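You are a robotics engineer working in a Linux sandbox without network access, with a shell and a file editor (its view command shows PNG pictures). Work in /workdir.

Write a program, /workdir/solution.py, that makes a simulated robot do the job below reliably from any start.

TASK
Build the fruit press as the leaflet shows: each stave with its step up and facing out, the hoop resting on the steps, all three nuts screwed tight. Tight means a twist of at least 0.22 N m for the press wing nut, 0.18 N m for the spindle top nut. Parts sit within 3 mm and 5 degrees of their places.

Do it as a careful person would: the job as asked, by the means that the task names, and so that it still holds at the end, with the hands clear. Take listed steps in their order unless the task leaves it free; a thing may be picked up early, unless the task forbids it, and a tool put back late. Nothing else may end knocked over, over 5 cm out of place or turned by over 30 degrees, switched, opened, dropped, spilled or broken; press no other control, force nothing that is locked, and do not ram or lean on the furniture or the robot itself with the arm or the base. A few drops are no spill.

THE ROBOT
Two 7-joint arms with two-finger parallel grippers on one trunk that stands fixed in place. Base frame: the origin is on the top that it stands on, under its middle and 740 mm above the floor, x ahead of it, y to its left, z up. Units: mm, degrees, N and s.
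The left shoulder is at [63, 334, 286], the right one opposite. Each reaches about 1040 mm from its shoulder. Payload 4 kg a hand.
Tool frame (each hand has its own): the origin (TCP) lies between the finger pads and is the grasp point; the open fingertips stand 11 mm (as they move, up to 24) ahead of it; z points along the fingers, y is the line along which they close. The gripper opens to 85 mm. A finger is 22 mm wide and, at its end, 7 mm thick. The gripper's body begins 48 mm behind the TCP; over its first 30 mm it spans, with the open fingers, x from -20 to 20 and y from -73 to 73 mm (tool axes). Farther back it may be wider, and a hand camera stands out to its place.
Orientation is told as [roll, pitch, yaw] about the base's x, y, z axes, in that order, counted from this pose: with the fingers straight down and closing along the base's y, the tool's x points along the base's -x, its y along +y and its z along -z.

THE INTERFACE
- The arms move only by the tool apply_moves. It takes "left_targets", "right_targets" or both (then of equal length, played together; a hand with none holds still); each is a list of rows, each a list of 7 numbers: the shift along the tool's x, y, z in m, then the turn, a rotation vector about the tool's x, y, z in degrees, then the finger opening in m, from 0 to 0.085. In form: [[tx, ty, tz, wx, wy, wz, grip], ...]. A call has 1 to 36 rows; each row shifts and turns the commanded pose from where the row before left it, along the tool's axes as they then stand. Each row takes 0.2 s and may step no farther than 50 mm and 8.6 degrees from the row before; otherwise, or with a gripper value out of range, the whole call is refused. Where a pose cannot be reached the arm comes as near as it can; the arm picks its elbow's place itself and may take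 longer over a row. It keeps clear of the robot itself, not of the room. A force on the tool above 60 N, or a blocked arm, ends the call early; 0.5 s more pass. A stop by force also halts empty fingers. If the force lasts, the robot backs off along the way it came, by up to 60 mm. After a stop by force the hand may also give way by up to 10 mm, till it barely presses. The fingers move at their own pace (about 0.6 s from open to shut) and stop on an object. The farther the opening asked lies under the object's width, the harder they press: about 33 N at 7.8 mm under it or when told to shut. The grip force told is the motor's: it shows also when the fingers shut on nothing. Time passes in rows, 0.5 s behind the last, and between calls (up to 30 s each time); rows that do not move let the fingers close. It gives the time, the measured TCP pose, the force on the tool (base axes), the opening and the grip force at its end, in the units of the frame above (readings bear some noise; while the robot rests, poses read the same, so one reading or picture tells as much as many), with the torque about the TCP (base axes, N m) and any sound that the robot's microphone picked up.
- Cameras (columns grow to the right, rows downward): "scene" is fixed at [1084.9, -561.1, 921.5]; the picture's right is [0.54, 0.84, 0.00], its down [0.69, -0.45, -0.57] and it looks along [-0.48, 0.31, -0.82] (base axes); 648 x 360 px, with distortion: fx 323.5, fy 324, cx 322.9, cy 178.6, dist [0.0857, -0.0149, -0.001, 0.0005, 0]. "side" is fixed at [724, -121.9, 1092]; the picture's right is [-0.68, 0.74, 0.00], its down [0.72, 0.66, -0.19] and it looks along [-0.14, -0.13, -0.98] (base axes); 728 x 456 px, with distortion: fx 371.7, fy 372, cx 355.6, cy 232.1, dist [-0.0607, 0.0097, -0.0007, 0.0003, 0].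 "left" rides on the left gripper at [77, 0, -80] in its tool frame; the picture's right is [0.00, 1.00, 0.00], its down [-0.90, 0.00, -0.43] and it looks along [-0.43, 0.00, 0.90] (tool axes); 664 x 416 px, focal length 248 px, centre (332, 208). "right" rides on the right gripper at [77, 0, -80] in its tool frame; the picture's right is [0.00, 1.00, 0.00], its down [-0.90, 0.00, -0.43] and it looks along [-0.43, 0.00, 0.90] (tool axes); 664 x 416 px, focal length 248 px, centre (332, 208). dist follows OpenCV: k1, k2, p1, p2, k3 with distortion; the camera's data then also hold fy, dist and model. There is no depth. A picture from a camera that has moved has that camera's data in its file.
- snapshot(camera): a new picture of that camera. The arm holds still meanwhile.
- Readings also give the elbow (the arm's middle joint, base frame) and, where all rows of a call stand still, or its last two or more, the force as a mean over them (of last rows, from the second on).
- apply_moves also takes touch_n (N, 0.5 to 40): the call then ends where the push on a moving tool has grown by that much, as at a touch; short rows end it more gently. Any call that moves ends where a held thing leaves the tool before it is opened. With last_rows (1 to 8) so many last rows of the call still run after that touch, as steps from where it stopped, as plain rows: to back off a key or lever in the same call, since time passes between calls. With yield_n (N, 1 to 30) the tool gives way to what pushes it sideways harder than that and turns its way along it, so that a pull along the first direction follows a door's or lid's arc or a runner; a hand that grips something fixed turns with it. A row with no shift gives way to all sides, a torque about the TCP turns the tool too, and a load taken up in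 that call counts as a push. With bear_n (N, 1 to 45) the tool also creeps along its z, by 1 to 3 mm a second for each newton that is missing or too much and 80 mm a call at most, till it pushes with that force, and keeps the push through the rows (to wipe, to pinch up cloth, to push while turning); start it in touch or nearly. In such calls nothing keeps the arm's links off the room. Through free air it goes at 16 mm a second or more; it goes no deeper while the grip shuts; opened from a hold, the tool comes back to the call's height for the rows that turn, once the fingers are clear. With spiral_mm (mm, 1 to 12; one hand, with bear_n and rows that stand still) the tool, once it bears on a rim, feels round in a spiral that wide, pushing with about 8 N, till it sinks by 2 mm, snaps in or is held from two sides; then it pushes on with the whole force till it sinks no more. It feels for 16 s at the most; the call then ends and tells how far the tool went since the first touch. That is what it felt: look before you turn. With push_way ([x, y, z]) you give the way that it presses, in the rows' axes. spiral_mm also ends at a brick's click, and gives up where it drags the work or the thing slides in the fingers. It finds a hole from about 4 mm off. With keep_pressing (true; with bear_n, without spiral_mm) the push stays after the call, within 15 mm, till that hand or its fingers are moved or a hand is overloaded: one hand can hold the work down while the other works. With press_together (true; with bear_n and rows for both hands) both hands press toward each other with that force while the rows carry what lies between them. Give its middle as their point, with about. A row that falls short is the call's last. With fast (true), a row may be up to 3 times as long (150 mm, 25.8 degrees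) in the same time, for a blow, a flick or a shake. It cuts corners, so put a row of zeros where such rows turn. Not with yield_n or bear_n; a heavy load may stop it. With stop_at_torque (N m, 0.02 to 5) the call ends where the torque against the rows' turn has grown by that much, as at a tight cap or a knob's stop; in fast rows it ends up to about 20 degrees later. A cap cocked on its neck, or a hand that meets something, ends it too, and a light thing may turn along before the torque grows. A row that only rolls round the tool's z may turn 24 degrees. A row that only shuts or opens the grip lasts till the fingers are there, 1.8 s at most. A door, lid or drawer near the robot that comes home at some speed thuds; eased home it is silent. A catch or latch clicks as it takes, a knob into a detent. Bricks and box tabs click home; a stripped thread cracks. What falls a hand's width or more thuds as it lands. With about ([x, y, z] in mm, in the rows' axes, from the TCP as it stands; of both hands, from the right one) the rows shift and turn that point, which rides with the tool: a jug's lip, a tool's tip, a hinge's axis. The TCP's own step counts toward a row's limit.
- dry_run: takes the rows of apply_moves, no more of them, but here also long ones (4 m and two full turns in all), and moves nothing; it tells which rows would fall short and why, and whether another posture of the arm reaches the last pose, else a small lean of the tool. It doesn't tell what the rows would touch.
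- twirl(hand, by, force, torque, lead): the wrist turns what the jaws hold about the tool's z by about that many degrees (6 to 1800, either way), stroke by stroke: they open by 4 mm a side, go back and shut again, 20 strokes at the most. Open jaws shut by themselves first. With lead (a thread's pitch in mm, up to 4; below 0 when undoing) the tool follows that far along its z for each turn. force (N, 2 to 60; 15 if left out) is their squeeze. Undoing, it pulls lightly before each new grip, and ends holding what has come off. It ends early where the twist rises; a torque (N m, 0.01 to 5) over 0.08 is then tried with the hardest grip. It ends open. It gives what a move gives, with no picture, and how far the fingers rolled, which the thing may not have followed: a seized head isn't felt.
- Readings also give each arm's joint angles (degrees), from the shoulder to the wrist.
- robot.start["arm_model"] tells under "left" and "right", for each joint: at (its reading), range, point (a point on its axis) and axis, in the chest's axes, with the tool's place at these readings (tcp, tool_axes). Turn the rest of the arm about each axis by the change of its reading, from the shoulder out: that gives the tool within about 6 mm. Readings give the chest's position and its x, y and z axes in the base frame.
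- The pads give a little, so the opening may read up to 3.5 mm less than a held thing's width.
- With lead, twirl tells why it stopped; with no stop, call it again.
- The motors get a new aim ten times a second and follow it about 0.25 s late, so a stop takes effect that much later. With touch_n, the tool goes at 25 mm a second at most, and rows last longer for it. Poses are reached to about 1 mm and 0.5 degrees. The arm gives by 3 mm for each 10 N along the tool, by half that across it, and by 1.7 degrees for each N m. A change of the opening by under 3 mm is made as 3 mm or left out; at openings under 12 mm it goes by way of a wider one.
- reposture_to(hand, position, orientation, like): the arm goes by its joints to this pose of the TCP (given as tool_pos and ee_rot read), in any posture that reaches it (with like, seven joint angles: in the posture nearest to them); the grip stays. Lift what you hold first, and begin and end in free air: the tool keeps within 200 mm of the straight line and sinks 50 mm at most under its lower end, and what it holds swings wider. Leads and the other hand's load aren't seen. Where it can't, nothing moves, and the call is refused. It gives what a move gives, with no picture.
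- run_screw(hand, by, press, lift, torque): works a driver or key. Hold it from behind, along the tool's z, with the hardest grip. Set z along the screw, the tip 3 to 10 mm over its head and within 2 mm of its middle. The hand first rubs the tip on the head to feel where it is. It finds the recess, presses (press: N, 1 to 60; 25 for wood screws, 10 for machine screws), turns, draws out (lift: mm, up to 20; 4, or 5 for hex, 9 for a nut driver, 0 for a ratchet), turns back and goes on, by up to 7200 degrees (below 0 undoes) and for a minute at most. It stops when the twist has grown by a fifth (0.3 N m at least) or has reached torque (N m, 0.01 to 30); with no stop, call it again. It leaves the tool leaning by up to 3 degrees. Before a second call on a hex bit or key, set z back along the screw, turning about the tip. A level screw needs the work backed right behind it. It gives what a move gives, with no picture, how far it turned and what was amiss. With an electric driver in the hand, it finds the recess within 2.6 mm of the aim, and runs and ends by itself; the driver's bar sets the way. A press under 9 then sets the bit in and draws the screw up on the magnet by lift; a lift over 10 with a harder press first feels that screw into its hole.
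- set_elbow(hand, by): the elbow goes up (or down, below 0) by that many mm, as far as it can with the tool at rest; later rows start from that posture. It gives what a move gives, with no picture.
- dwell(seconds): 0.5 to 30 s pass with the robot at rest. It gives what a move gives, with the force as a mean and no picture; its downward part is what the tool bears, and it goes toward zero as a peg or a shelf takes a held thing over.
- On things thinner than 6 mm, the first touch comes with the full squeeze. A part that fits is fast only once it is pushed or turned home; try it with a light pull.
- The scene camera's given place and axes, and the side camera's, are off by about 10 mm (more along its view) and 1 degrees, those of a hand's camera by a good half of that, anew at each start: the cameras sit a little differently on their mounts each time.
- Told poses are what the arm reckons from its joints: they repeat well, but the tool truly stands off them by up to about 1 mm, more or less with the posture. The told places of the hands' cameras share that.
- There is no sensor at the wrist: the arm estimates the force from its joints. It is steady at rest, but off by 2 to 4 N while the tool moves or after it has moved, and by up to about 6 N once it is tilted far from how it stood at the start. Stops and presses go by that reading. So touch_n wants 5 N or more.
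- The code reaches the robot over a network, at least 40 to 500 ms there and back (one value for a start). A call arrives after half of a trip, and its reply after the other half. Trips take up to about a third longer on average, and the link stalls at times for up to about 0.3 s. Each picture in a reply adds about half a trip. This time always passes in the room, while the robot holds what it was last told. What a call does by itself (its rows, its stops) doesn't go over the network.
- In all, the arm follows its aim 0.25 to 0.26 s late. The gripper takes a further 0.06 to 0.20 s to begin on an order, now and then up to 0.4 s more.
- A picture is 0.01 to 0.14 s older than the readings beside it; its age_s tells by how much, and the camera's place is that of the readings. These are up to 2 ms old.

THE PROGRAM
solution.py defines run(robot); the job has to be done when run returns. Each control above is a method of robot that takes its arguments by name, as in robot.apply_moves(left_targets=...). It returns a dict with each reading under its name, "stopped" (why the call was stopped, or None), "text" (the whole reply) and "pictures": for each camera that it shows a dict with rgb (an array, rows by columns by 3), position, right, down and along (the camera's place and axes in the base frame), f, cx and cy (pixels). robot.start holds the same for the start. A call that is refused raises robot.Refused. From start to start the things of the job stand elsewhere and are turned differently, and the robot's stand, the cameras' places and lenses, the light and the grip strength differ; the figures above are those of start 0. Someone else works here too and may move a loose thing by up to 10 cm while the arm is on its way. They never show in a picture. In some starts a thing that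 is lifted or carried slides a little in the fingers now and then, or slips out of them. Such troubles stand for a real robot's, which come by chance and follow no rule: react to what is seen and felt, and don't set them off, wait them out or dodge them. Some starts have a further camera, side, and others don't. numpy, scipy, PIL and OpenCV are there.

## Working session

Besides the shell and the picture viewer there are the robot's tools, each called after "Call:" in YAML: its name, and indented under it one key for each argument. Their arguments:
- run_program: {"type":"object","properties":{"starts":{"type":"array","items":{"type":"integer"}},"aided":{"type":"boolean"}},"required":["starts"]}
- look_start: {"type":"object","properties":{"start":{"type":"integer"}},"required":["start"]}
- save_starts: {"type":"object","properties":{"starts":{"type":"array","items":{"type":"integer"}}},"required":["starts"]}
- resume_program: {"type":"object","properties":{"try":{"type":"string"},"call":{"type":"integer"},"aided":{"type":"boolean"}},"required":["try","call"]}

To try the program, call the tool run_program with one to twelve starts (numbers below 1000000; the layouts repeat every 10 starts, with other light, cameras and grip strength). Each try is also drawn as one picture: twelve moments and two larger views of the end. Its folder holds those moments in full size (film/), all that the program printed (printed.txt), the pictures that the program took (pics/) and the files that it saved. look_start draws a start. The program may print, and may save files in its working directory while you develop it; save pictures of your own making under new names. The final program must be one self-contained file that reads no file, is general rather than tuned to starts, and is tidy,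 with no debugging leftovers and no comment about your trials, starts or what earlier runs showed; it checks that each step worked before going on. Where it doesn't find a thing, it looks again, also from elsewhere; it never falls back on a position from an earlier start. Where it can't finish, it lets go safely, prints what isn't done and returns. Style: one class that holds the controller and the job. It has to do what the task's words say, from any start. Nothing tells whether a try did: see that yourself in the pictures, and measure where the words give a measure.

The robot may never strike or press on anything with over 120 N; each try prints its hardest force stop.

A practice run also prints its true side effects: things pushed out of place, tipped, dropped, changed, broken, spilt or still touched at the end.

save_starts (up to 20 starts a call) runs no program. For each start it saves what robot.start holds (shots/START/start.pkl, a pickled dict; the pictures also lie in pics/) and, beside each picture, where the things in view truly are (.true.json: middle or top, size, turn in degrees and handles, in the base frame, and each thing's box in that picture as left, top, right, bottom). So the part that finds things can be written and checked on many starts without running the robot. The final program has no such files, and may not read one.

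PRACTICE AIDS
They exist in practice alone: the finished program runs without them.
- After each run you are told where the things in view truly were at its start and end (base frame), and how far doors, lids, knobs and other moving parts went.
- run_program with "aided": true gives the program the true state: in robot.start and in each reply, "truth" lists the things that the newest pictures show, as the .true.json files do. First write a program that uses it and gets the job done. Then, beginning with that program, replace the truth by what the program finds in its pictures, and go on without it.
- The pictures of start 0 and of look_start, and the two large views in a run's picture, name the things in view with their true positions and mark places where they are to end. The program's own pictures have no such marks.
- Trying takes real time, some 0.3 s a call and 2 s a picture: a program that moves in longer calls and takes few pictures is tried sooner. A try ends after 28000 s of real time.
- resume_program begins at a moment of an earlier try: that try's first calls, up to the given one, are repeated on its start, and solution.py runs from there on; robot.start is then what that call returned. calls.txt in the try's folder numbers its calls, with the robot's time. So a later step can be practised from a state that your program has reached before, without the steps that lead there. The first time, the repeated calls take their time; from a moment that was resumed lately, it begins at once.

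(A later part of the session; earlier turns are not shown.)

```bash
cd /workdir; python3 - <<'E'
import pickle, json
for s in range(20):
    d=pickle.load(open(f'shots/{s}/start.pkl','rb'))
    P=d['pictures']
    t=json.load(open(f'shots/{s}/pics/000_scene.true.json'))
    print('---',s,list(P), d['left_tool_pos'],d['left_ee_rot'],d['right_tool_pos'],d['right_ee_rot'],d['chest position'], P['scene']['position'], P['scene']['f'], P['scene']['rgb'].shape, P['left']['f'], P['left']['rgb'].shape, P['side']['position'] if 'side' in P else None)
    if s<10 or s==10:
      for th in t['things']:
        print('   ',th['name'],th['centre'],th['size'],th['yaw'],th['tilt'],th['foot_top_z'])
E
```

```text
--- 0 ['scene', 'right', 'left', 'side'] [460.0, -4.4, 372.2] [0.0, 0.0, 0.0] [464.9, -600.6, 299.6] [0.0, 0.1, 0.0] [0.1, -0.0, 285.8] [1084.9 -561.1  921.5] 323.5 (360, 648, 3) 247.6 (416, 664, 3) [ 724.  -121.9 1092. ]
    fruit press base [559.0, -186.0, 102.0] [223.0, 186.0, 203.0] 5.0 0 [0.0, 203.0]
    slotted foot ring [828.0, -163.0, 17.0] [191.0, 122.0, 17.0] 3.0 0 [8.0, 25.0]
    oak press stave [161.0, -260.0, 59.0] [24.0, 12.0, 102.0] 0.0 0 [8.0, 110.0]
    oak press stave [213.0, -260.0, 59.0] [24.0, 12.0, 102.0] 0.0 0 [8.0, 110.0]
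    oak press stave [265.0, -260.0, 59.0] [24.0, 12.0, 102.0] 0.0 0 [8.0, 110.0]
    oak press stave [317.0, -260.0, 59.0] [24.0, 12.0, 102.0] 0.0 0 [8.0, 110.0]
    oak press stave [369.0, -260.0, 59.0] [24.0, 12.0, 102.0] 0.0 0 [8.0, 110.0]
    oak press stave [161.0, -190.0, 59.0] [24.0, 12.0, 102.0] 0.0 0 [8.0, 110.0]
    oak press stave [213.0, -190.0, 59.0] [24.0, 12.0, 102.0] 0.0 0 [8.0, 110.0]
    oak press stave [265.0, -190.0, 59.0] [24.0, 12.0, 102.0] 0.0 0 [8.0, 110.0]
    oak press stave [317.0, -190.0, 59.0] [24.0, 12.0, 102.0] 0.0 0 [8.0, 110.0]
    oak press stave [369.0, -190.0, 59.0] [24.0, 12.0, 102.0] 0.0 0 [8.0, 110.0]
    press basket hoop [776.0, -316.0, 21.0] [112.0, 112.0, 26.0] 3.0 0 [8.0, 34.0]
    pressing plunger [931.0, -268.0, 54.0] [79.0, 79.0, 92.0] 3.0 0 [8.0, 100.0]
    press beam with spindle [265.0, -118.0, 75.0] [196.0, 28.0, 129.0] 0.0 0 [11.0, 140.0]
    press turning bar [265.0, -335.0, 24.0] [130.0, 28.0, 12.0] 0.0 0 [18.0, 30.0]
--- 1 ['scene', 'right', 'left', 'side'] [459.6, -3.5, 368.7] [0.0, 0.0, 0.0] [392.7, -437.4, 325.7] [0.0, 0.0, 0.0] [-0.1, -0.0, 285.9] [ 1313.9 -1092.3   868.9] 475.3 (360, 648, 3) 247.6 (416, 664, 3) [ 777.  -537.6 1074.9]
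    fruit press base [559.0, -176.0, 102.0] [223.0, 186.0, 203.0] 3.0 0 [0.0, 203.0]
    slotted foot ring [835.0, -156.0, 17.0] [191.0, 122.0, 17.0] -2.0 0 [8.0, 25.0]
    oak press stave [161.0, -260.0, 59.0] [24.0, 12.0, 102.0] 0.0 0 [8.0, 110.0]
    oak press stave [213.0, -260.0, 59.0] [24.0, 12.0, 102.0] 0.0 0 [8.0, 110.0]
    oak press stave [265.0, -260.0, 59.0] [24.0, 12.0, 102.0] 0.0 0 [8.0, 110.0]
    oak press stave [317.0, -260.0, 59.0] [24.0, 12.0, 102.0] 0.0 0 [8.0, 110.0]
    oak press stave [369.0, -260.0, 59.0] [24.0, 12.0, 102.0] 0.0 0 [8.0, 110.0]
    oak press stave [161.0, -190.0, 59.0] [24.0, 12.0, 102.0] 0.0 0 [8.0, 110.0]
    oak press stave [213.0, -190.0, 59.0] [24.0, 12.0, 102.0] 0.0 0 [8.0, 110.0]
    oak press stave [265.0, -190.0, 59.0] [24.0, 12.0, 102.0] 0.0 0 [8.0, 110.0]
    oak press stave [317.0, -190.0, 59.0] [24.0, 12.0, 102.0] 0.0 0 [8.0, 110.0]
    oak press stave [369.0, -190.0, 59.0] [24.0, 12.0, 102.0] 0.0 0 [8.0, 110.0]
    press basket hoop [789.0, -334.0, 21.0] [112.0, 112.0, 26.0] 160.0 0 [8.0, 34.0]
    pressing plunger [929.0, -269.0, 54.0] [79.0, 79.0, 92.0] -2.0 0 [8.0, 100.0]
    press beam with spindle [265.0, -118.0, 75.0] [196.0, 28.0, 129.0] 0.0 0 [11.0, 140.0]
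    press turning bar [197.0, -352.0, 14.0] [130.0, 28.0, 12.0] -9.0 0 [8.0, 20.0]
--- 2 ['scene', 'right', 'left', 'side'] [453.9, -73.6, 371.8] [0.0, 0.0, 0.0] [452.5, -600.7, 269.0] [-0.1, 0.0, 0.1] [0.1, -0.1, 285.7] [1073.6 -735.3  874.4] 372.6 (360, 648, 3) 247.6 (416, 664, 3) [ 523.2 -541.8 1112.3]
    fruit press base [563.0, -201.0, 102.0] [223.0, 186.0, 203.0] -5.0 0 [0.0, 203.0]
    slotted foot ring [837.0, -150.0, 17.0] [191.0, 122.0, 17.0] -2.0 0 [8.0, 25.0]
    oak press stave [158.0, -245.0, 59.0] [24.0, 12.0, 102.0] 2.0 0 [8.0, 110.0]
    oak press stave [210.0, -243.0, 59.0] [24.0, 12.0, 102.0] 2.0 0 [8.0, 110.0]
    oak press stave [262.0, -241.0, 59.0] [24.0, 12.0, 102.0] 2.0 0 [8.0, 110.0]
    oak press stave [314.0, -239.0, 59.0] [24.0, 12.0, 102.0] 2.0 0 [8.0, 110.0]
    oak press stave [366.0, -237.0, 59.0] [24.0, 12.0, 102.0] 2.0 0 [8.0, 110.0]
    oak press stave [156.0, -175.0, 59.0] [24.0, 12.0, 102.0] 2.0 0 [8.0, 110.0]
    oak press stave [208.0, -173.0, 59.0] [24.0, 12.0, 102.0] 2.0 0 [8.0, 110.0]
    oak press stave [260.0, -171.0, 59.0] [24.0, 12.0, 102.0] 2.0 0 [8.0, 110.0]
    oak press stave [312.0, -169.0, 59.0] [24.0, 12.0, 102.0] 2.0 0 [8.0, 110.0]
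    oak press stave [364.0, -167.0, 59.0] [24.0, 12.0, 102.0] 2.0 0 [8.0, 110.0]
    press basket hoop [771.0, -298.0, 21.0] [112.0, 112.0, 26.0] -2.0 0 [8.0, 34.0]
    pressing plunger [972.0, -346.0, 54.0] [79.0, 79.0, 92.0] -5.0 0 [8.0, 100.0]
    press beam with spindle [257.0, -99.0, 75.0] [196.0, 28.0, 129.0] 2.0 0 [11.0, 140.0]
    press turning bar [258.0, -350.0, 14.0] [130.0, 28.0, 12.0] 36.0 0 [8.0, 20.0]
--- 3 ['scene', 'right', 'left', 'side'] [459.0, -26.7, 371.7] [0.0, 0.0, 0.0] [390.5, -435.9, 303.1] [0.0, 0.0, 0.0] [0.0, -0.1, 285.7] [1224.2 -528.9  841.1] 344.1 (360, 648, 3) 247.6 (416, 664, 3) [ 949.2 -654.8 1394.9]
    fruit press base [554.0, -171.0, 102.0] [223.0, 186.0, 203.0] -1.0 0 [0.0, 203.0]
    slotted foot ring [815.0, -146.0, 17.0] [191.0, 122.0, 17.0] 0.0 0 [8.0, 25.0]
    oak press stave [160.0, -250.0, 59.0] [24.0, 12.0, 102.0] -5.0 0 [8.0, 110.0]
    oak press stave [211.0, -254.0, 59.0] [24.0, 12.0, 102.0] -5.0 0 [8.0, 110.0]
    oak press stave [263.0, -259.0, 59.0] [24.0, 12.0, 102.0] -5.0 0 [8.0, 110.0]
    oak press stave [315.0, -263.0, 59.0] [24.0, 12.0, 102.0] -5.0 0 [8.0, 110.0]
    oak press stave [367.0, -268.0, 59.0] [24.0, 12.0, 102.0] -5.0 0 [8.0, 110.0]
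    oak press stave [166.0, -180.0, 59.0] [24.0, 12.0, 102.0] -5.0 0 [8.0, 110.0]
    oak press stave [217.0, -185.0, 59.0] [24.0, 12.0, 102.0] -5.0 0 [8.0, 110.0]
    oak press stave [269.0, -189.0, 59.0] [24.0, 12.0, 102.0] -5.0 0 [8.0, 110.0]
    oak press stave [321.0, -193.0, 59.0] [24.0, 12.0, 102.0] -5.0 0 [8.0, 110.0]
    oak press stave [373.0, -198.0, 59.0] [24.0, 12.0, 102.0] -5.0 0 [8.0, 110.0]
    press basket hoop [782.0, -354.0, 21.0] [112.0, 112.0, 26.0] 14.0 0 [8.0, 34.0]
    pressing plunger [946.0, -341.0, 54.0] [79.0, 79.0, 92.0] 96.0 0 [8.0, 100.0]
    press beam with spindle [275.0, -117.0, 75.0] [196.0, 28.0, 129.0] -5.0 0 [11.0, 140.0]
    press turning bar [257.0, -333.0, 24.0] [130.0, 28.0, 12.0] -5.0 0 [18.0, 30.0]
--- 4 ['scene', 'right', 'left', 'side'] [538.1, -76.6, 293.8] [0.0, 0.0, 0.0] [472.5, -526.3, 347.6] [0.0, 0.0, -0.1] [-0.1, 0.1, 285.8] [1116.2 -583.5  912.9] 386.2 (360, 648, 3) 247.6 (416, 664, 3) [ 782.  -751.1 1393.3]
    fruit press base [550.0, -180.0, 102.0] [223.0, 186.0, 203.0] 0.0 0 [0.0, 203.0]
    slotted foot ring [833.0, -149.0, 17.0] [191.0, 122.0, 17.0] 2.0 0 [8.0, 25.0]
    oak press stave [165.0, -264.0, 59.0] [24.0, 12.0, 102.0] 2.0 0 [8.0, 110.0]
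    oak press stave [217.0, -263.0, 59.0] [24.0, 12.0, 102.0] 2.0 0 [8.0, 110.0]
    oak press stave [269.0, -261.0, 59.0] [24.0, 12.0, 102.0] 2.0 0 [8.0, 110.0]
    oak press stave [321.0, -260.0, 59.0] [24.0, 12.0, 102.0] 2.0 0 [8.0, 110.0]
    oak press stave [373.0, -258.0, 59.0] [24.0, 12.0, 102.0] 2.0 0 [8.0, 110.0]
    oak press stave [163.0, -194.0, 59.0] [24.0, 12.0, 102.0] 2.0 0 [8.0, 110.0]
    oak press stave [215.0, -193.0, 59.0] [24.0, 12.0, 102.0] 2.0 0 [8.0, 110.0]
    oak press stave [267.0, -191.0, 59.0] [24.0, 12.0, 102.0] 2.0 0 [8.0, 110.0]
    oak press stave [319.0, -190.0, 59.0] [24.0, 12.0, 102.0] 2.0 0 [8.0, 110.0]
    oak press stave [371.0, -188.0, 59.0] [24.0, 12.0, 102.0] 2.0 0 [8.0, 110.0]
    press basket hoop [718.0, -360.0, 18.0] [112.0, 112.0, 26.0] -107.0 5 [-2.0, 38.0]
    pressing plunger [935.0, -256.0, 54.0] [79.0, 79.0, 92.0] 2.0 0 [8.0, 100.0]
    press beam with spindle [265.0, -119.0, 75.0] [196.0, 28.0, 129.0] 2.0 0 [11.0, 140.0]
    press turning bar [249.0, -349.0, 20.0] [130.0, 28.0, 12.0] -102.0 23 [3.0, 38.0]
--- 5 ['scene', 'right', 'left', 'side'] [457.8, -41.9, 371.2] [0.0, 0.0, 0.0] [384.1, -495.6, 315.5] [0.0, 0.0, 0.0] [0.1, 0.1, 285.9] [1235.7 -555.7  775.3] 344.2 (360, 648, 3) 247.6 (416, 664, 3) [ 669.  -581.3 1094.1]
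    fruit press base [550.0, -180.0, 102.0] [223.0, 186.0, 203.0] 0.0 0 [0.0, 203.0]
    slotted foot ring [825.0, -156.0, 17.0] [191.0, 122.0, 17.0] 0.0 0 [8.0, 25.0]
    oak press stave [166.0, -255.0, 59.0] [24.0, 12.0, 102.0] -1.0 0 [8.0, 110.0]
    oak press stave [218.0, -256.0, 59.0] [24.0, 12.0, 102.0] -1.0 0 [8.0, 110.0]
    oak press stave [270.0, -257.0, 59.0] [24.0, 12.0, 102.0] -1.0 0 [8.0, 110.0]
    oak press stave [322.0, -258.0, 59.0] [24.0, 12.0, 102.0] -1.0 0 [8.0, 110.0]
    oak press stave [374.0, -259.0, 59.0] [24.0, 12.0, 102.0] -1.0 0 [8.0, 110.0]
    oak press stave [167.0, -185.0, 59.0] [24.0, 12.0, 102.0] -1.0 0 [8.0, 110.0]
    oak press stave [219.0, -186.0, 59.0] [24.0, 12.0, 102.0] -1.0 0 [8.0, 110.0]
    oak press stave [271.0, -187.0, 59.0] [24.0, 12.0, 102.0] -1.0 0 [8.0, 110.0]
    oak press stave [323.0, -188.0, 59.0] [24.0, 12.0, 102.0] -1.0 0 [8.0, 110.0]
    oak press stave [375.0, -189.0, 59.0] [24.0, 12.0, 102.0] -1.0 0 [8.0, 110.0]
    press basket hoop [683.0, -353.0, 18.0] [112.0, 112.0, 26.0] 169.0 5 [-2.0, 38.0]
    pressing plunger [827.0, -276.0, 54.0] [79.0, 79.0, 92.0] -81.0 0 [8.0, 100.0]
    press beam with spindle [272.0, -115.0, 75.0] [196.0, 28.0, 129.0] -1.0 0 [11.0, 140.0]
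    press turning bar [323.0, -390.0, 14.0] [130.0, 28.0, 12.0] 158.0 90 [0.0, 28.0]
--- 6 ['scene', 'right', 'left', 'side'] [486.4, 242.6, 309.0] [0.0, 0.0, 0.0] [363.9, -95.9, 351.6] [0.0, -0.1, 0.1] [-0.0, 0.2, 285.9] [1045.   190.4  927.5] 321.1 (360, 648, 3) 247.6 (416, 664, 3) [ 435.3  210.1 1460.8]
    fruit press base [376.0, 124.0, 102.0] [223.0, 186.0, 203.0] 42.0 0 [0.0, 203.0]
    slotted foot ring [564.0, 338.0, 17.0] [191.0, 122.0, 17.0] 41.0 0 [8.0, 25.0]
    oak press stave [126.0, -210.0, 59.0] [24.0, 12.0, 102.0] 41.0 0 [8.0, 110.0]
    oak press stave [165.0, -175.0, 59.0] [24.0, 12.0, 102.0] 41.0 0 [8.0, 110.0]
    oak press stave [204.0, -141.0, 59.0] [24.0, 12.0, 102.0] 41.0 0 [8.0, 110.0]
    oak press stave [242.0, -106.0, 59.0] [24.0, 12.0, 102.0] 41.0 0 [8.0, 110.0]
    oak press stave [281.0, -72.0, 59.0] [24.0, 12.0, 102.0] 41.0 0 [8.0, 110.0]
    oak press stave [79.0, -157.0, 59.0] [24.0, 12.0, 102.0] 41.0 0 [8.0, 110.0]
    oak press stave [118.0, -123.0, 59.0] [24.0, 12.0, 102.0] 41.0 0 [8.0, 110.0]
    oak press stave [157.0, -89.0, 59.0] [24.0, 12.0, 102.0] 41.0 0 [8.0, 110.0]
    oak press stave [196.0, -54.0, 59.0] [24.0, 12.0, 102.0] 41.0 0 [8.0, 110.0]
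    oak press stave [235.0, -20.0, 59.0] [24.0, 12.0, 102.0] 41.0 0 [8.0, 110.0]
    press basket hoop [616.0, 158.0, 21.0] [112.0, 112.0, 26.0] -136.0 0 [8.0, 34.0]
    pressing plunger [788.0, 326.0, 52.0] [79.0, 79.0, 92.0] 126.0 10 [-1.0, 105.0]
    press beam with spindle [109.0, -35.0, 75.0] [196.0, 28.0, 129.0] 41.0 0 [11.0, 140.0]
    press turning bar [384.0, -151.0, 14.0] [130.0, 28.0, 12.0] 42.0 90 [0.0, 28.0]
--- 7 ['scene', 'right', 'left', 'side'] [458.4, -35.7, 371.5] [0.0, 0.0, 0.0] [376.6, -500.5, 338.0] [0.0, 0.0, 0.0] [-0.1, -0.0, 285.8] [1275.7 -677.6  703.1] 365.2 (360, 648, 3) 247.6 (416, 664, 3) [ 802.5 -581.6 1067.1]
    fruit press base [549.0, -194.0, 102.0] [223.0, 186.0, 203.0] -10.0 0 [0.0, 203.0]
    slotted foot ring [850.0, -171.0, 17.0] [191.0, 122.0, 17.0] 169.0 0 [8.0, 25.0]
    oak press stave [164.0, -245.0, 59.0] [24.0, 12.0, 102.0] -1.0 0 [8.0, 110.0]
    oak press stave [216.0, -245.0, 59.0] [24.0, 12.0, 102.0] -1.0 0 [8.0, 110.0]
    oak press stave [268.0, -246.0, 59.0] [24.0, 12.0, 102.0] -1.0 0 [8.0, 110.0]
    oak press stave [320.0, -246.0, 59.0] [24.0, 12.0, 102.0] -1.0 0 [8.0, 110.0]
    oak press stave [372.0, -247.0, 59.0] [24.0, 12.0, 102.0] -1.0 0 [8.0, 110.0]
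    oak press stave [164.0, -175.0, 59.0] [24.0, 12.0, 102.0] -1.0 0 [8.0, 110.0]
    oak press stave [216.0, -175.0, 59.0] [24.0, 12.0, 102.0] -1.0 0 [8.0, 110.0]
    oak press stave [268.0, -176.0, 59.0] [24.0, 12.0, 102.0] -1.0 0 [8.0, 110.0]
    oak press stave [320.0, -176.0, 59.0] [24.0, 12.0, 102.0] -1.0 0 [8.0, 110.0]
    oak press stave [372.0, -177.0, 59.0] [24.0, 12.0, 102.0] -1.0 0 [8.0, 110.0]
    press basket hoop [764.0, -324.0, 21.0] [112.0, 112.0, 26.0] -1.0 0 [8.0, 34.0]
    pressing plunger [985.0, -341.0, 52.0] [79.0, 79.0, 92.0] -64.0 10 [-3.0, 107.0]
    press beam with spindle [269.0, -104.0, 75.0] [196.0, 28.0, 129.0] -1.0 0 [11.0, 140.0]
    press turning bar [267.0, -321.0, 24.0] [130.0, 28.0, 12.0] -1.0 0 [18.0, 30.0]
--- 8 ['scene', 'right', 'left', 'side'] [543.0, 24.5, 288.2] [0.0, 0.0, 0.0] [383.1, -496.5, 369.6] [0.0, 0.0, 0.0] [0.0, 0.1, 285.7] [1150.5 -510.7  880.1] 293.5 (360, 648, 3) 247.6 (416, 664, 3) [ 557.9 -469.2 1084.8]
    fruit press base [550.0, -180.0, 102.0] [223.0, 186.0, 203.0] 0.0 0 [0.0, 203.0]
    slotted foot ring [874.0, -155.0, 17.0] [191.0, 122.0, 17.0] 170.0 0 [8.0, 25.0]
    oak press stave [161.0, -260.0, 59.0] [24.0, 12.0, 102.0] 0.0 0 [8.0, 110.0]
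    oak press stave [213.0, -260.0, 59.0] [24.0, 12.0, 102.0] 0.0 0 [8.0, 110.0]
    oak press stave [265.0, -260.0, 59.0] [24.0, 12.0, 102.0] 0.0 0 [8.0, 110.0]
    oak press stave [317.0, -260.0, 59.0] [24.0, 12.0, 102.0] 0.0 0 [8.0, 110.0]
    oak press stave [369.0, -260.0, 59.0] [24.0, 12.0, 102.0] 0.0 0 [8.0, 110.0]
    oak press stave [161.0, -190.0, 59.0] [24.0, 12.0, 102.0] 0.0 0 [8.0, 110.0]
    oak press stave [213.0, -190.0, 59.0] [24.0, 12.0, 102.0] 0.0 0 [8.0, 110.0]
    oak press stave [265.0, -190.0, 59.0] [24.0, 12.0, 102.0] 0.0 0 [8.0, 110.0]
    oak press stave [317.0, -190.0, 59.0] [24.0, 12.0, 102.0] 0.0 0 [8.0, 110.0]
    oak press stave [369.0, -190.0, 59.0] [24.0, 12.0, 102.0] 0.0 0 [8.0, 110.0]
    press basket hoop [753.0, -334.0, 21.0] [112.0, 112.0, 26.0] -40.0 0 [8.0, 34.0]
    pressing plunger [984.0, -359.0, 52.0] [79.0, 79.0, 92.0] 62.0 11 [-3.0, 108.0]
    press beam with spindle [265.0, -118.0, 75.0] [196.0, 28.0, 129.0] 0.0 0 [11.0, 140.0]
    press turning bar [237.0, -348.0, 20.0] [130.0, 28.0, 12.0] -124.0 17 [-1.0, 40.0]
--- 9 ['scene', 'right', 'left', 'side'] [424.3, 178.9, 293.7] [-0.1, -0.1, 0.1] [421.8, -184.0, 361.7] [0.0, 0.0, 0.0] [0.0, -0.1, 285.8] [1413.2   72.4 1058.9] 475.3 (360, 648, 3) 247.6 (416, 664, 3) [ 833.3  -36.8 1409.3]
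    fruit press base [374.0, 122.0, 102.0] [223.0, 186.0, 203.0] 44.0 0 [0.0, 203.0]
    slotted foot ring [552.0, 332.0, 17.0] [191.0, 122.0, 17.0] 45.0 0 [8.0, 25.0]
    oak press stave [151.0, -218.0, 59.0] [24.0, 12.0, 102.0] 46.0 0 [8.0, 110.0]
    oak press stave [188.0, -180.0, 59.0] [24.0, 12.0, 102.0] 46.0 0 [8.0, 110.0]
    oak press stave [224.0, -143.0, 59.0] [24.0, 12.0, 102.0] 46.0 0 [8.0, 110.0]
    oak press stave [260.0, -106.0, 59.0] [24.0, 12.0, 102.0] 46.0 0 [8.0, 110.0]
    oak press stave [297.0, -69.0, 59.0] [24.0, 12.0, 102.0] 46.0 0 [8.0, 110.0]
    oak press stave [101.0, -169.0, 59.0] [24.0, 12.0, 102.0] 46.0 0 [8.0, 110.0]
    oak press stave [137.0, -132.0, 59.0] [24.0, 12.0, 102.0] 46.0 0 [8.0, 110.0]
    oak press stave [174.0, -94.0, 59.0] [24.0, 12.0, 102.0] 46.0 0 [8.0, 110.0]
    oak press stave [210.0, -57.0, 59.0] [24.0, 12.0, 102.0] 46.0 0 [8.0, 110.0]
    oak press stave [246.0, -20.0, 59.0] [24.0, 12.0, 102.0] 46.0 0 [8.0, 110.0]
    press basket hoop [616.0, 183.0, 21.0] [112.0, 112.0, 26.0] 45.0 0 [8.0, 34.0]
    pressing plunger [747.0, 371.0, 51.0] [79.0, 79.0, 92.0] 47.0 9 [0.0, 103.0]
    press beam with spindle [122.0, -44.0, 75.0] [196.0, 28.0, 129.0] 46.0 0 [11.0, 140.0]
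    press turning bar [298.0, -217.0, 14.0] [130.0, 28.0, 12.0] 56.0 0 [8.0, 20.0]
--- 10 ['scene', 'right', 'left', 'side'] [456.7, -53.3, 371.5] [0.0, 0.0, 0.0] [377.4, -529.9, 368.9] [-0.1, 0.0, 0.0] [0.0, 0.1, 285.9] [1427.3 -927.8  900.5] 475.3 (360, 648, 3) 247.6 (416, 664, 3) [ 562.  -207.2 1117.1]
    fruit press base [559.0, -186.0, 102.0] [223.0, 186.0, 203.0] 5.0 0 [0.0, 203.0]
    slotted foot ring [828.0, -163.0, 17.0] [191.0, 122.0, 17.0] 3.0 0 [8.0, 25.0]
    oak press stave [161.0, -260.0, 59.0] [24.0, 12.0, 102.0] 0.0 0 [8.0, 110.0]
    oak press stave [213.0, -260.0, 59.0] [24.0, 12.0, 102.0] 0.0 0 [8.0, 110.0]
    oak press stave [265.0, -260.0, 59.0] [24.0, 12.0, 102.0] 0.0 0 [8.0, 110.0]
    oak press stave [317.0, -260.0, 59.0] [24.0, 12.0, 102.0] 0.0 0 [8.0, 110.0]
    oak press stave [369.0, -260.0, 59.0] [24.0, 12.0, 102.0] 0.0 0 [8.0, 110.0]
    oak press stave [161.0, -190.0, 59.0] [24.0, 12.0, 102.0] 0.0 0 [8.0, 110.0]
    oak press stave [213.0, -190.0, 59.0] [24.0, 12.0, 102.0] 0.0 0 [8.0, 110.0]
    oak press stave [265.0, -190.0, 59.0] [24.0, 12.0, 102.0] 0.0 0 [8.0, 110.0]
    oak press stave [317.0, -190.0, 59.0] [24.0, 12.0, 102.0] 0.0 0 [8.0, 110.0]
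    oak press stave [369.0, -190.0, 59.0] [24.0, 12.0, 102.0] 0.0 0 [8.0, 110.0]
    press basket hoop [776.0, -316.0, 21.0] [112.0, 112.0, 26.0] 3.0 0 [8.0, 34.0]
    pressing plunger [931.0, -268.0, 54.0] [79.0, 79.0, 92.0] 3.0 0 [8.0, 100.0]
    press beam with spindle [265.0, -118.0, 75.0] [196.0, 28.0, 129.0] 0.0 0 [11.0, 140.0]
    press turning bar [265.0, -335.0, 24.0] [130.0, 28.0, 12.0] 0.0 0 [18.0, 30.0]
--- 11 ['scene', 'right', 'left', 'side'] [450.7, -91.3, 275.6] [-0.1, 0.0, 0.0] [354.3, -517.0, 349.0] [0.0, 0.0, 0.0] [0.1, 0.1, 285.9] [1319.2 -448.4  739.2] 334.2 (360, 648, 3) 247.6 (416, 664, 3) [ 607.5 -357.2 1137.1]
--- 12 ['scene', 'right', 'left', 'side'] [453.9, -72.7, 371.9] [0.0, 0.0, 0.0] [416.4, -479.9, 364.3] [0.0, 0.0, 0.0] [0.1, 0.1, 285.9] [1526.1 -629.   970.1] 475.3 (360, 648, 3) 247.6 (416, 664, 3) [ 708.1 -499.9 1091. ]
--- 13 ['scene', 'right', 'left', 'side'] [456.1, -59.5, 371.8] [0.0, 0.0, 0.0] [399.9, -464.8, 348.3] [-0.1, 0.1, -0.1] [0.0, 0.0, 285.8] [1148.4 -444.8  941.5] 324.8 (360, 648, 3) 247.6 (416, 664, 3) [ 485.8 -356.8 1159. ]
--- 14 ['scene', 'right', 'left', 'side'] [459.7, 5.0, 371.8] [0.0, 0.0, 0.0] [430.7, -515.9, 314.7] [0.0, 0.0, 0.1] [0.0, 0.1, 285.9] [1251.1 -608.9  728.4] 407.9 (360, 648, 3) 247.6 (416, 664, 3) [ 700.4 -594.9 1055.6]
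--- 15 ['scene', 'right', 'left', 'side'] [458.8, -34.1, 371.8] [0.0, 0.0, 0.0] [396.8, -523.1, 336.7] [0.0, 0.1, 0.1] [-0.2, 0.1, 285.8] [1081.3 -468.1  944. ] 322.2 (360, 648, 3) 247.6 (416, 664, 3) [ 149.6 -229.1 1057.7]
--- 16 ['scene', 'right', 'left', 'side'] [376.3, 265.0, 314.2] [0.0, -0.1, 0.1] [437.7, -138.9, 273.0] [-0.1, 0.1, 0.0] [-0.0, 0.0, 285.9] [1032.4  341.4  891.6] 302.8 (360, 648, 3) 247.6 (416, 664, 3) [ 278.    93.2 1095.7]
--- 17 ['scene', 'right', 'left', 'side'] [457.7, -46.3, 371.7] [0.0, 0.0, 0.0] [444.6, -596.2, 281.8] [0.0, 0.0, 0.0] [0.1, 0.0, 285.7] [1053.7 -681.4  906. ] 341.2 (360, 648, 3) 247.6 (416, 664, 3) [ 786.7 -117.3 1093.8]
--- 18 ['scene', 'right', 'left', 'side'] [459.0, 27.1, 371.7] [0.0, 0.0, 0.0] [375.1, -502.2, 333.8] [0.0, 0.0, 0.0] [-0.1, 0.0, 285.9] [1185.3 -673.4  767.3] 324.7 (360, 648, 3) 247.6 (416, 664, 3) [ 648.1 -532.5 1068.3]
--- 19 ['scene', 'right', 'left', 'side'] [352.6, 130.9, 371.4] [0.0, -0.1, -0.2] [435.0, -149.7, 318.4] [0.0, -0.1, 0.0] [0.0, -0.2, 285.6] [1147.9  129.8  826.5] 386.2 (360, 648, 3) 247.6 (416, 664, 3) [ 537.2  140.8 1106.8]
```

```bash
cd /workdir; mkdir -p v; cat > util.py <<'E'
import cv2, numpy as np, json, pickle
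def up(path,out,box=None,k=3):
    im=cv2.imread(path)
    if box: im=im[box[1]:box[3],box[0]:box[2]]
    cv2.imwrite(out,cv2.resize(im,None,fx=k,fy=k,interpolation=cv2.INTER_CUBIC))
def sheet(paths,out,cols=2,k=1.0):
    ims=[cv2.imread(p) if isinstance(p,str) else p for p in paths]
    h=max(i.shape[0] for i in ims); w=max(i.shape[1] for i in ims)
    rows=(len(ims)+cols-1)//cols
    S=np.zeros((rows*h,cols*w,3),np.uint8)
    for n,i in enumerate(ims):
        S[n//cols*h:n//cols*h+i.shape[0],n%cols*w:n%cols*w+i.shape[1]]=i
    cv2.imwrite(out,cv2.resize(S,None,fx=k,fy=k,interpolation=cv2.INTER_CUBIC if k>=1 else cv2.INTER_AREA))
E
python3 -c "
from util import *
up('shots/0/pics/000_side.png','v/a.png',(220,90,520,456),4)
up('shots/0/pics/000_left.png','v/b.png',None,2.5)
sheet([f'shots/{s}/pics/000_scene.png' for s in range(10)],'v/c.png',3)
"
```

```text
(no output)
```

View /workdir/v/a.png

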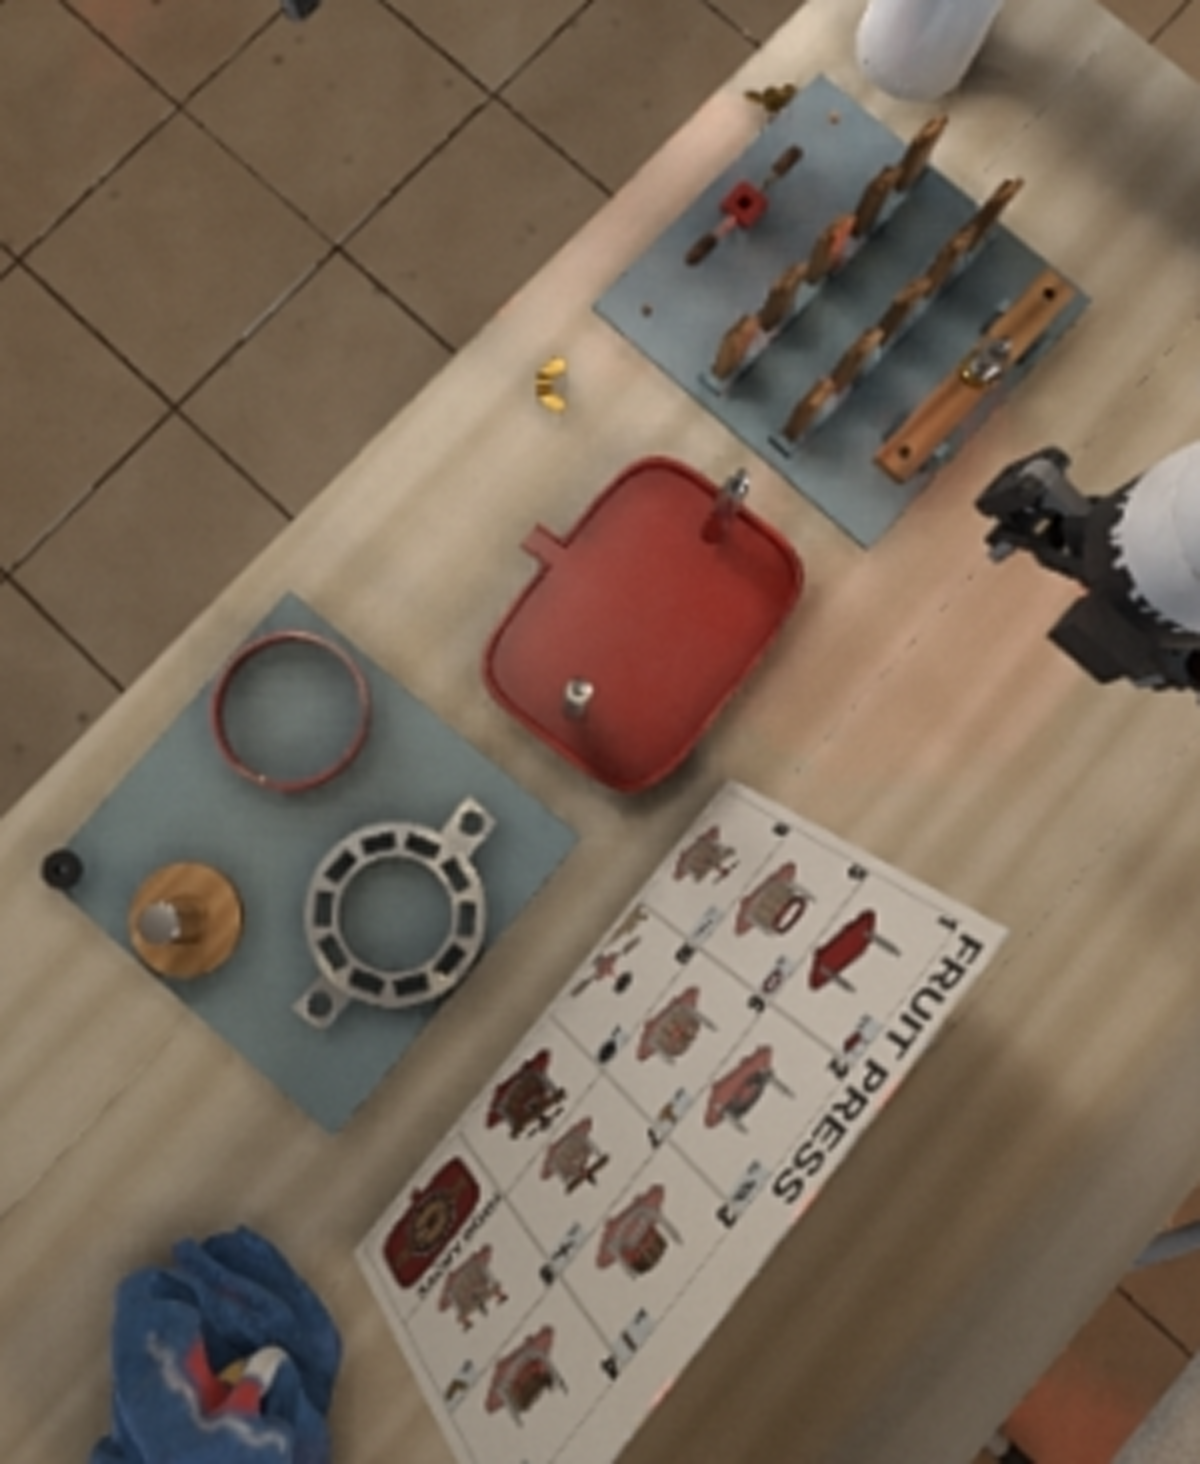

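View /workdir/v/c.png

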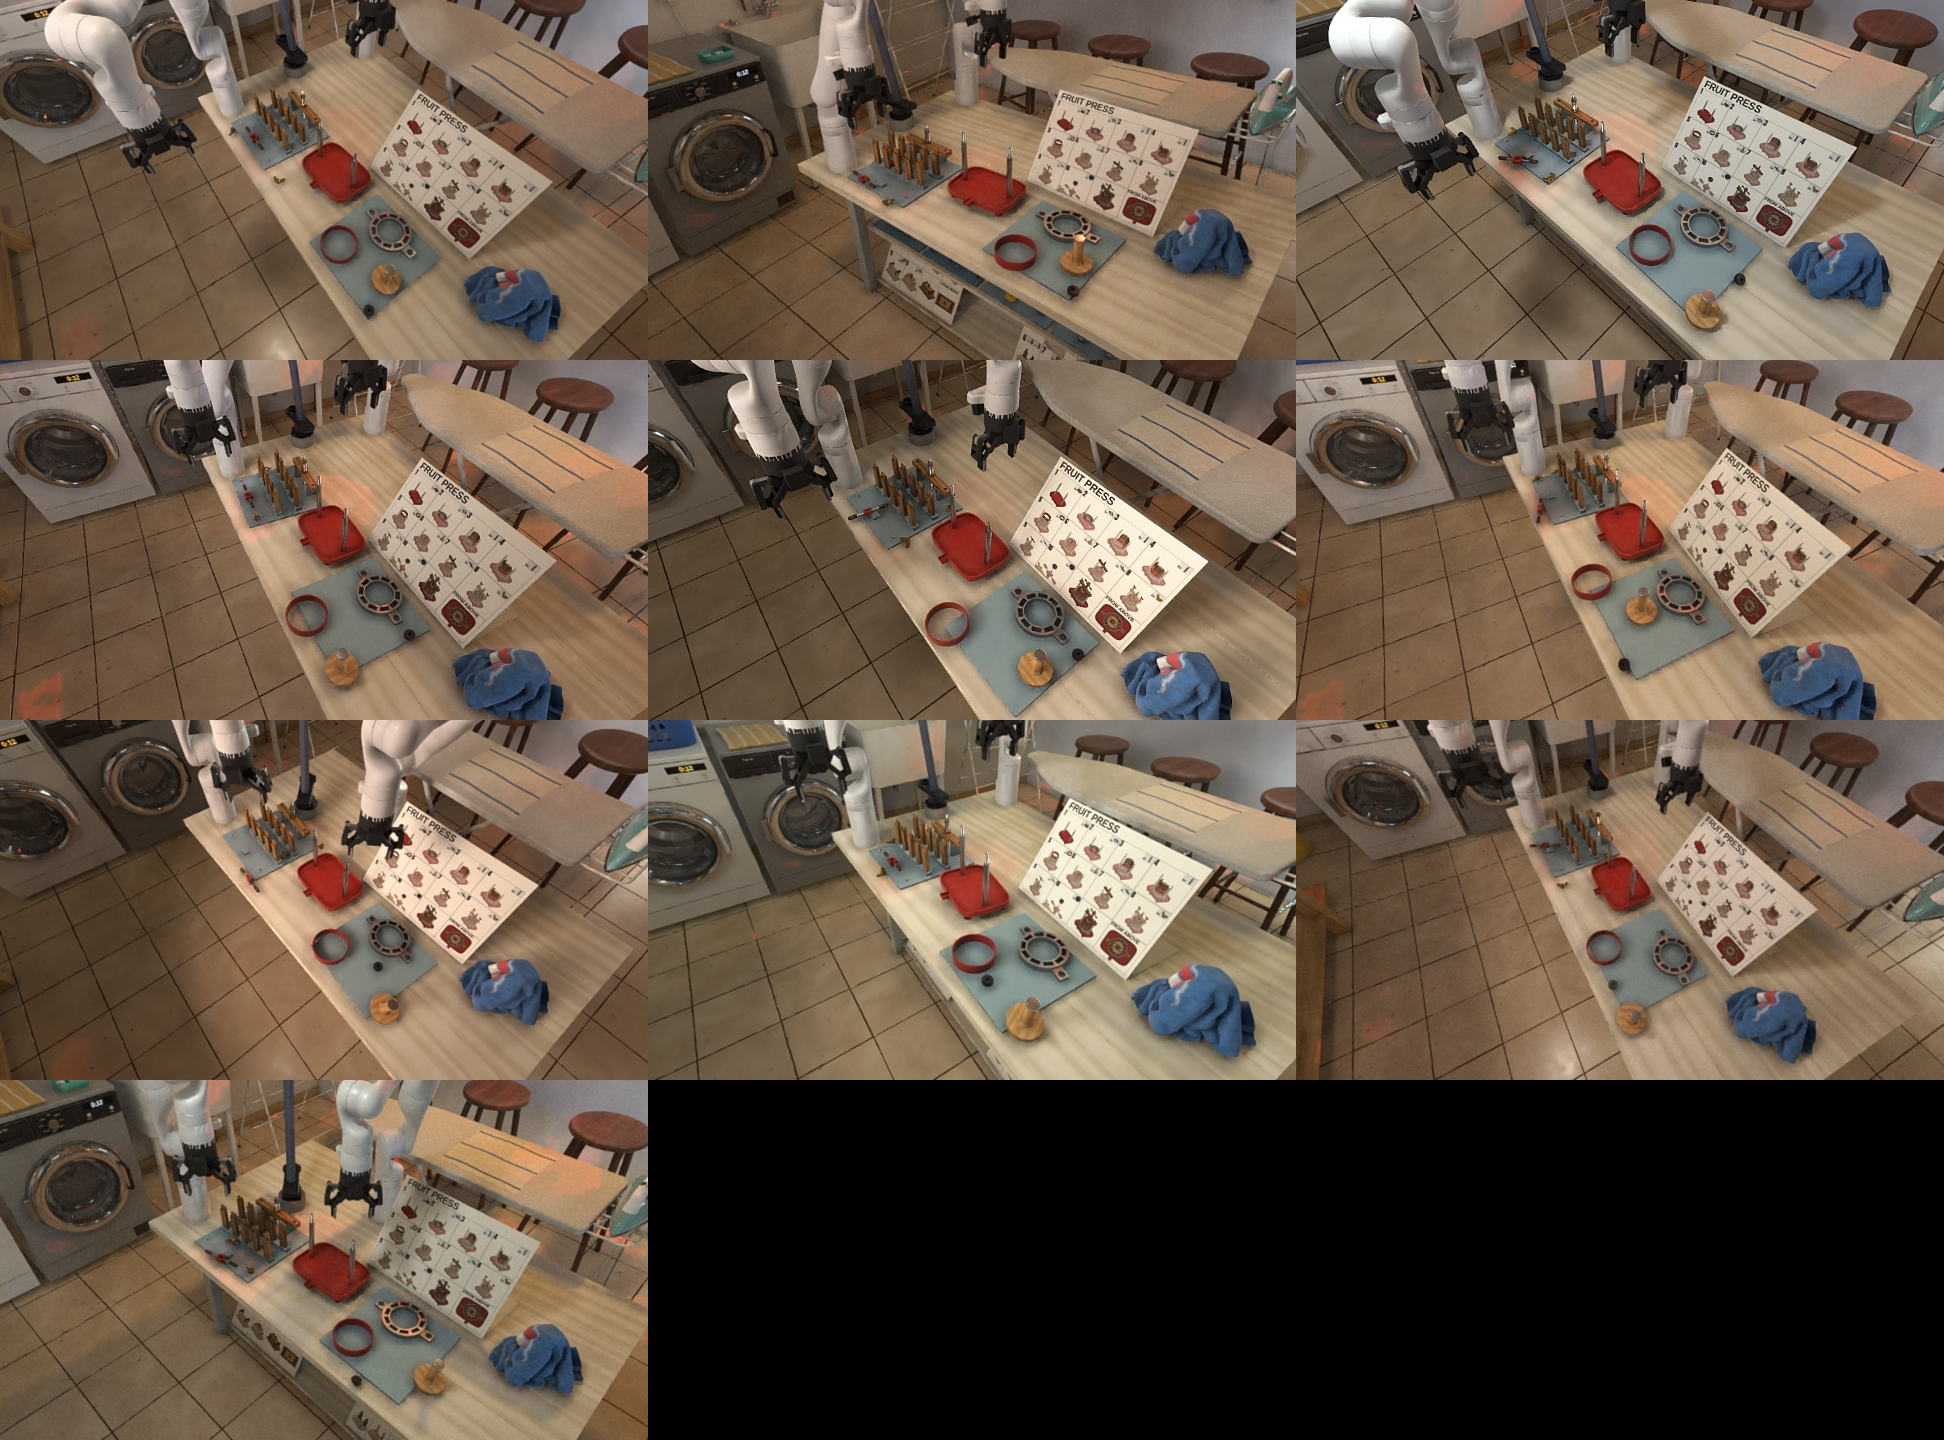

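```bash
cd /workdir; cat >> util.py <<'E'
def cam(path):
    return {k:(np.array(v) if isinstance(v,list) else v) for k,v in json.load(open(path.replace('.png','.json'))).items()}
def ray(c,u,v):
    x=(u-c['cx'])/c['f']; y=(v-c['cy'])/c.get('fy',c['f'])
    if 'dist' in c:
        x,y=cv2.undistortPoints(np.array([[[x,y]]],float),np.eye(3),np.array(c['dist'],float))[0,0]
    d=x*c['right']+y*c['down']+c['along']
    return c['position'],d/np.linalg.norm(d)
def onz(c,u,v,z):
    o,d=ray(c,u,v); return o+d*(z-o[2])/d[2]
def tri(rays):
    A=np.zeros((3,3));b=np.zeros(3)
    for o,d in rays:
        M=np.eye(3)-np.outer(d,d);A+=M;b+=M@o
    return np.linalg.solve(A,b)
np.set_printoptions(precision=1,suppress=True,linewidth=160)
E
python3 -c "
from util import *
a=cam('shots/0/pics/000_scene.png');b=cam('shots/0/pics/000_side.png')
for (p,q) in [((418,89),(472,322)),((371,163),(402,285)),((475,260),(308,403))]:
    print(tri([ray(a,*p),ray(b,*q)]))
for p in [(358,186),(413,114),(235,307),(428,120),(381,167)]: print(onz(b,*p,8))
"
```

```text
[585.4  92.8 271.5]
[600.6 -58.2  36.8]
[1018.6  -30.5   32.3]
[ 457.7 -356.8    8. ]
[ 161.5 -390.1    8. ]
[ 965.4 -372.6    8. ]
[ 144.8 -341.5    8. ]
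[ 364.5 -346.     8. ]
```

```bash
cd /workdir; cat > base.py <<'E'
import numpy as np, cv2, time, os, pickle
from scipy.spatial.transform import Rotation as Rot
np.set_printoptions(precision=1,suppress=True,linewidth=160)
R0=np.diag([-1.,1.,-1.])
def rpy(r,p,y): return Rot.from_euler('xyz',[r,p,y],degrees=True).as_matrix()@R0
class B:
    def __init__(s,robot):
        s.r=robot; s.last=robot.start; s.grip={h:min(85,robot.start[h+'_finger_gap']) for h in('left','right')}
    def pose(s,h): return np.array(s.last[h+'_tool_pos'],float),rpy(*s.last[h+'_ee_rot'])
    def call(s,name,**k):
        t=time.time()
        r=getattr(s.r,name)(**k)
        if 'left_tool_pos' in r: s.last=r
        if r.get('stopped'): print('STOP',r['stopped'])
        return r
    def rows(s,h,ways,step=40,turn=8):
        p,R=s.pose(h); out=[]
        for (q,Q,g) in ways:
            q=p if q is None else np.array(q,float); Q=R if Q is None else Q
            if g is not None: s.grip[h]=g
            w=Rot.from_matrix(R.T@Q).as_rotvec(degrees=True)
            n=int(max(1,np.ceil(np.linalg.norm(q-p)/step),np.ceil(np.linalg.norm(w)/turn)))
            d=(q-p)/n; dR=Rot.from_rotvec(w/n,degrees=True).as_matrix()
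            for i in range(n):
                out.append([*(R.T@d/1000),*(w/n),s.grip[h]/1000]); R=R@dR
            p=q
        return [[float(x) for x in r] for r in out]
    def go(s,h,p=None,R=None,g=None,step=40,turn=8,**k):
        rows=s.rows(h,[(p,R,g)],step,turn)
        for i in range(0,len(rows),36):
            r=s.call('apply_moves',**{h+'_targets':rows[i:i+36]},**k)
            if r['stopped']: break
        s.show(h,p)
        return r
    def show(s,h,p=None):
        r=s.last
        print('t',r['clock'],h,'want',None if p is None else np.array(p,float),'at',r[h+'_tool_pos'],r[h+'_ee_rot'],'F',r[h+'_wrist_force'],'T',r[h+'_ft_torque'],'gap',r[h+'_finger_gap'],r[h+'_finger_force'],'J',r[h+'_joint angles'],list(r.get('pictures',{})))
    def snap(s,c,name=None):
        r=s.call('snapshot',camera=c); P=r['pictures'][c]
        if name:
            cv2.imwrite(name+'.png',P['rgb'][:,:,::-1])
            import json; json.dump({k:(v.tolist() if hasattr(v,'tolist') else v) for k,v in P.items() if k!='rgb'},open(name+'.json','w'))
        return P
    def camat(s,h,c,R,**k):
        return s.go(h,np.array(c,float)-R@np.array([77,0,-80.]),R,**k)
E
cat base.py > solution.py; cat >> solution.py <<'E'
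def run(robot):
    print(os.getcwd())
    b=B(robot); h='right'
    r=b.go(h,[700,-300,380],rpy(0,0,0))
    print(r['text']); print(r.keys())
    R=Rot.from_euler('x',32,degrees=True).as_matrix()@rpy(0,0,90)
    n=np.array([0,-.85,.52]); upv=np.array([0,.52,.85]); c0=np.array([805,25,150.])
    b.go(h,[800,-250,380],R)
    b.camat(h,c0+n*260,R); b.snap(h,'leaf_all')
    for j,v in enumerate([50,-30]):
        for i,u in enumerate([-110,0,110]):
            b.camat(h,c0+n*175+upv*v+[u,0,0],R); b.snap(h,f'leaf_{j}{i}')
    b.camat(h,c0+n*300,R)
E
```

```text
(no output)
```

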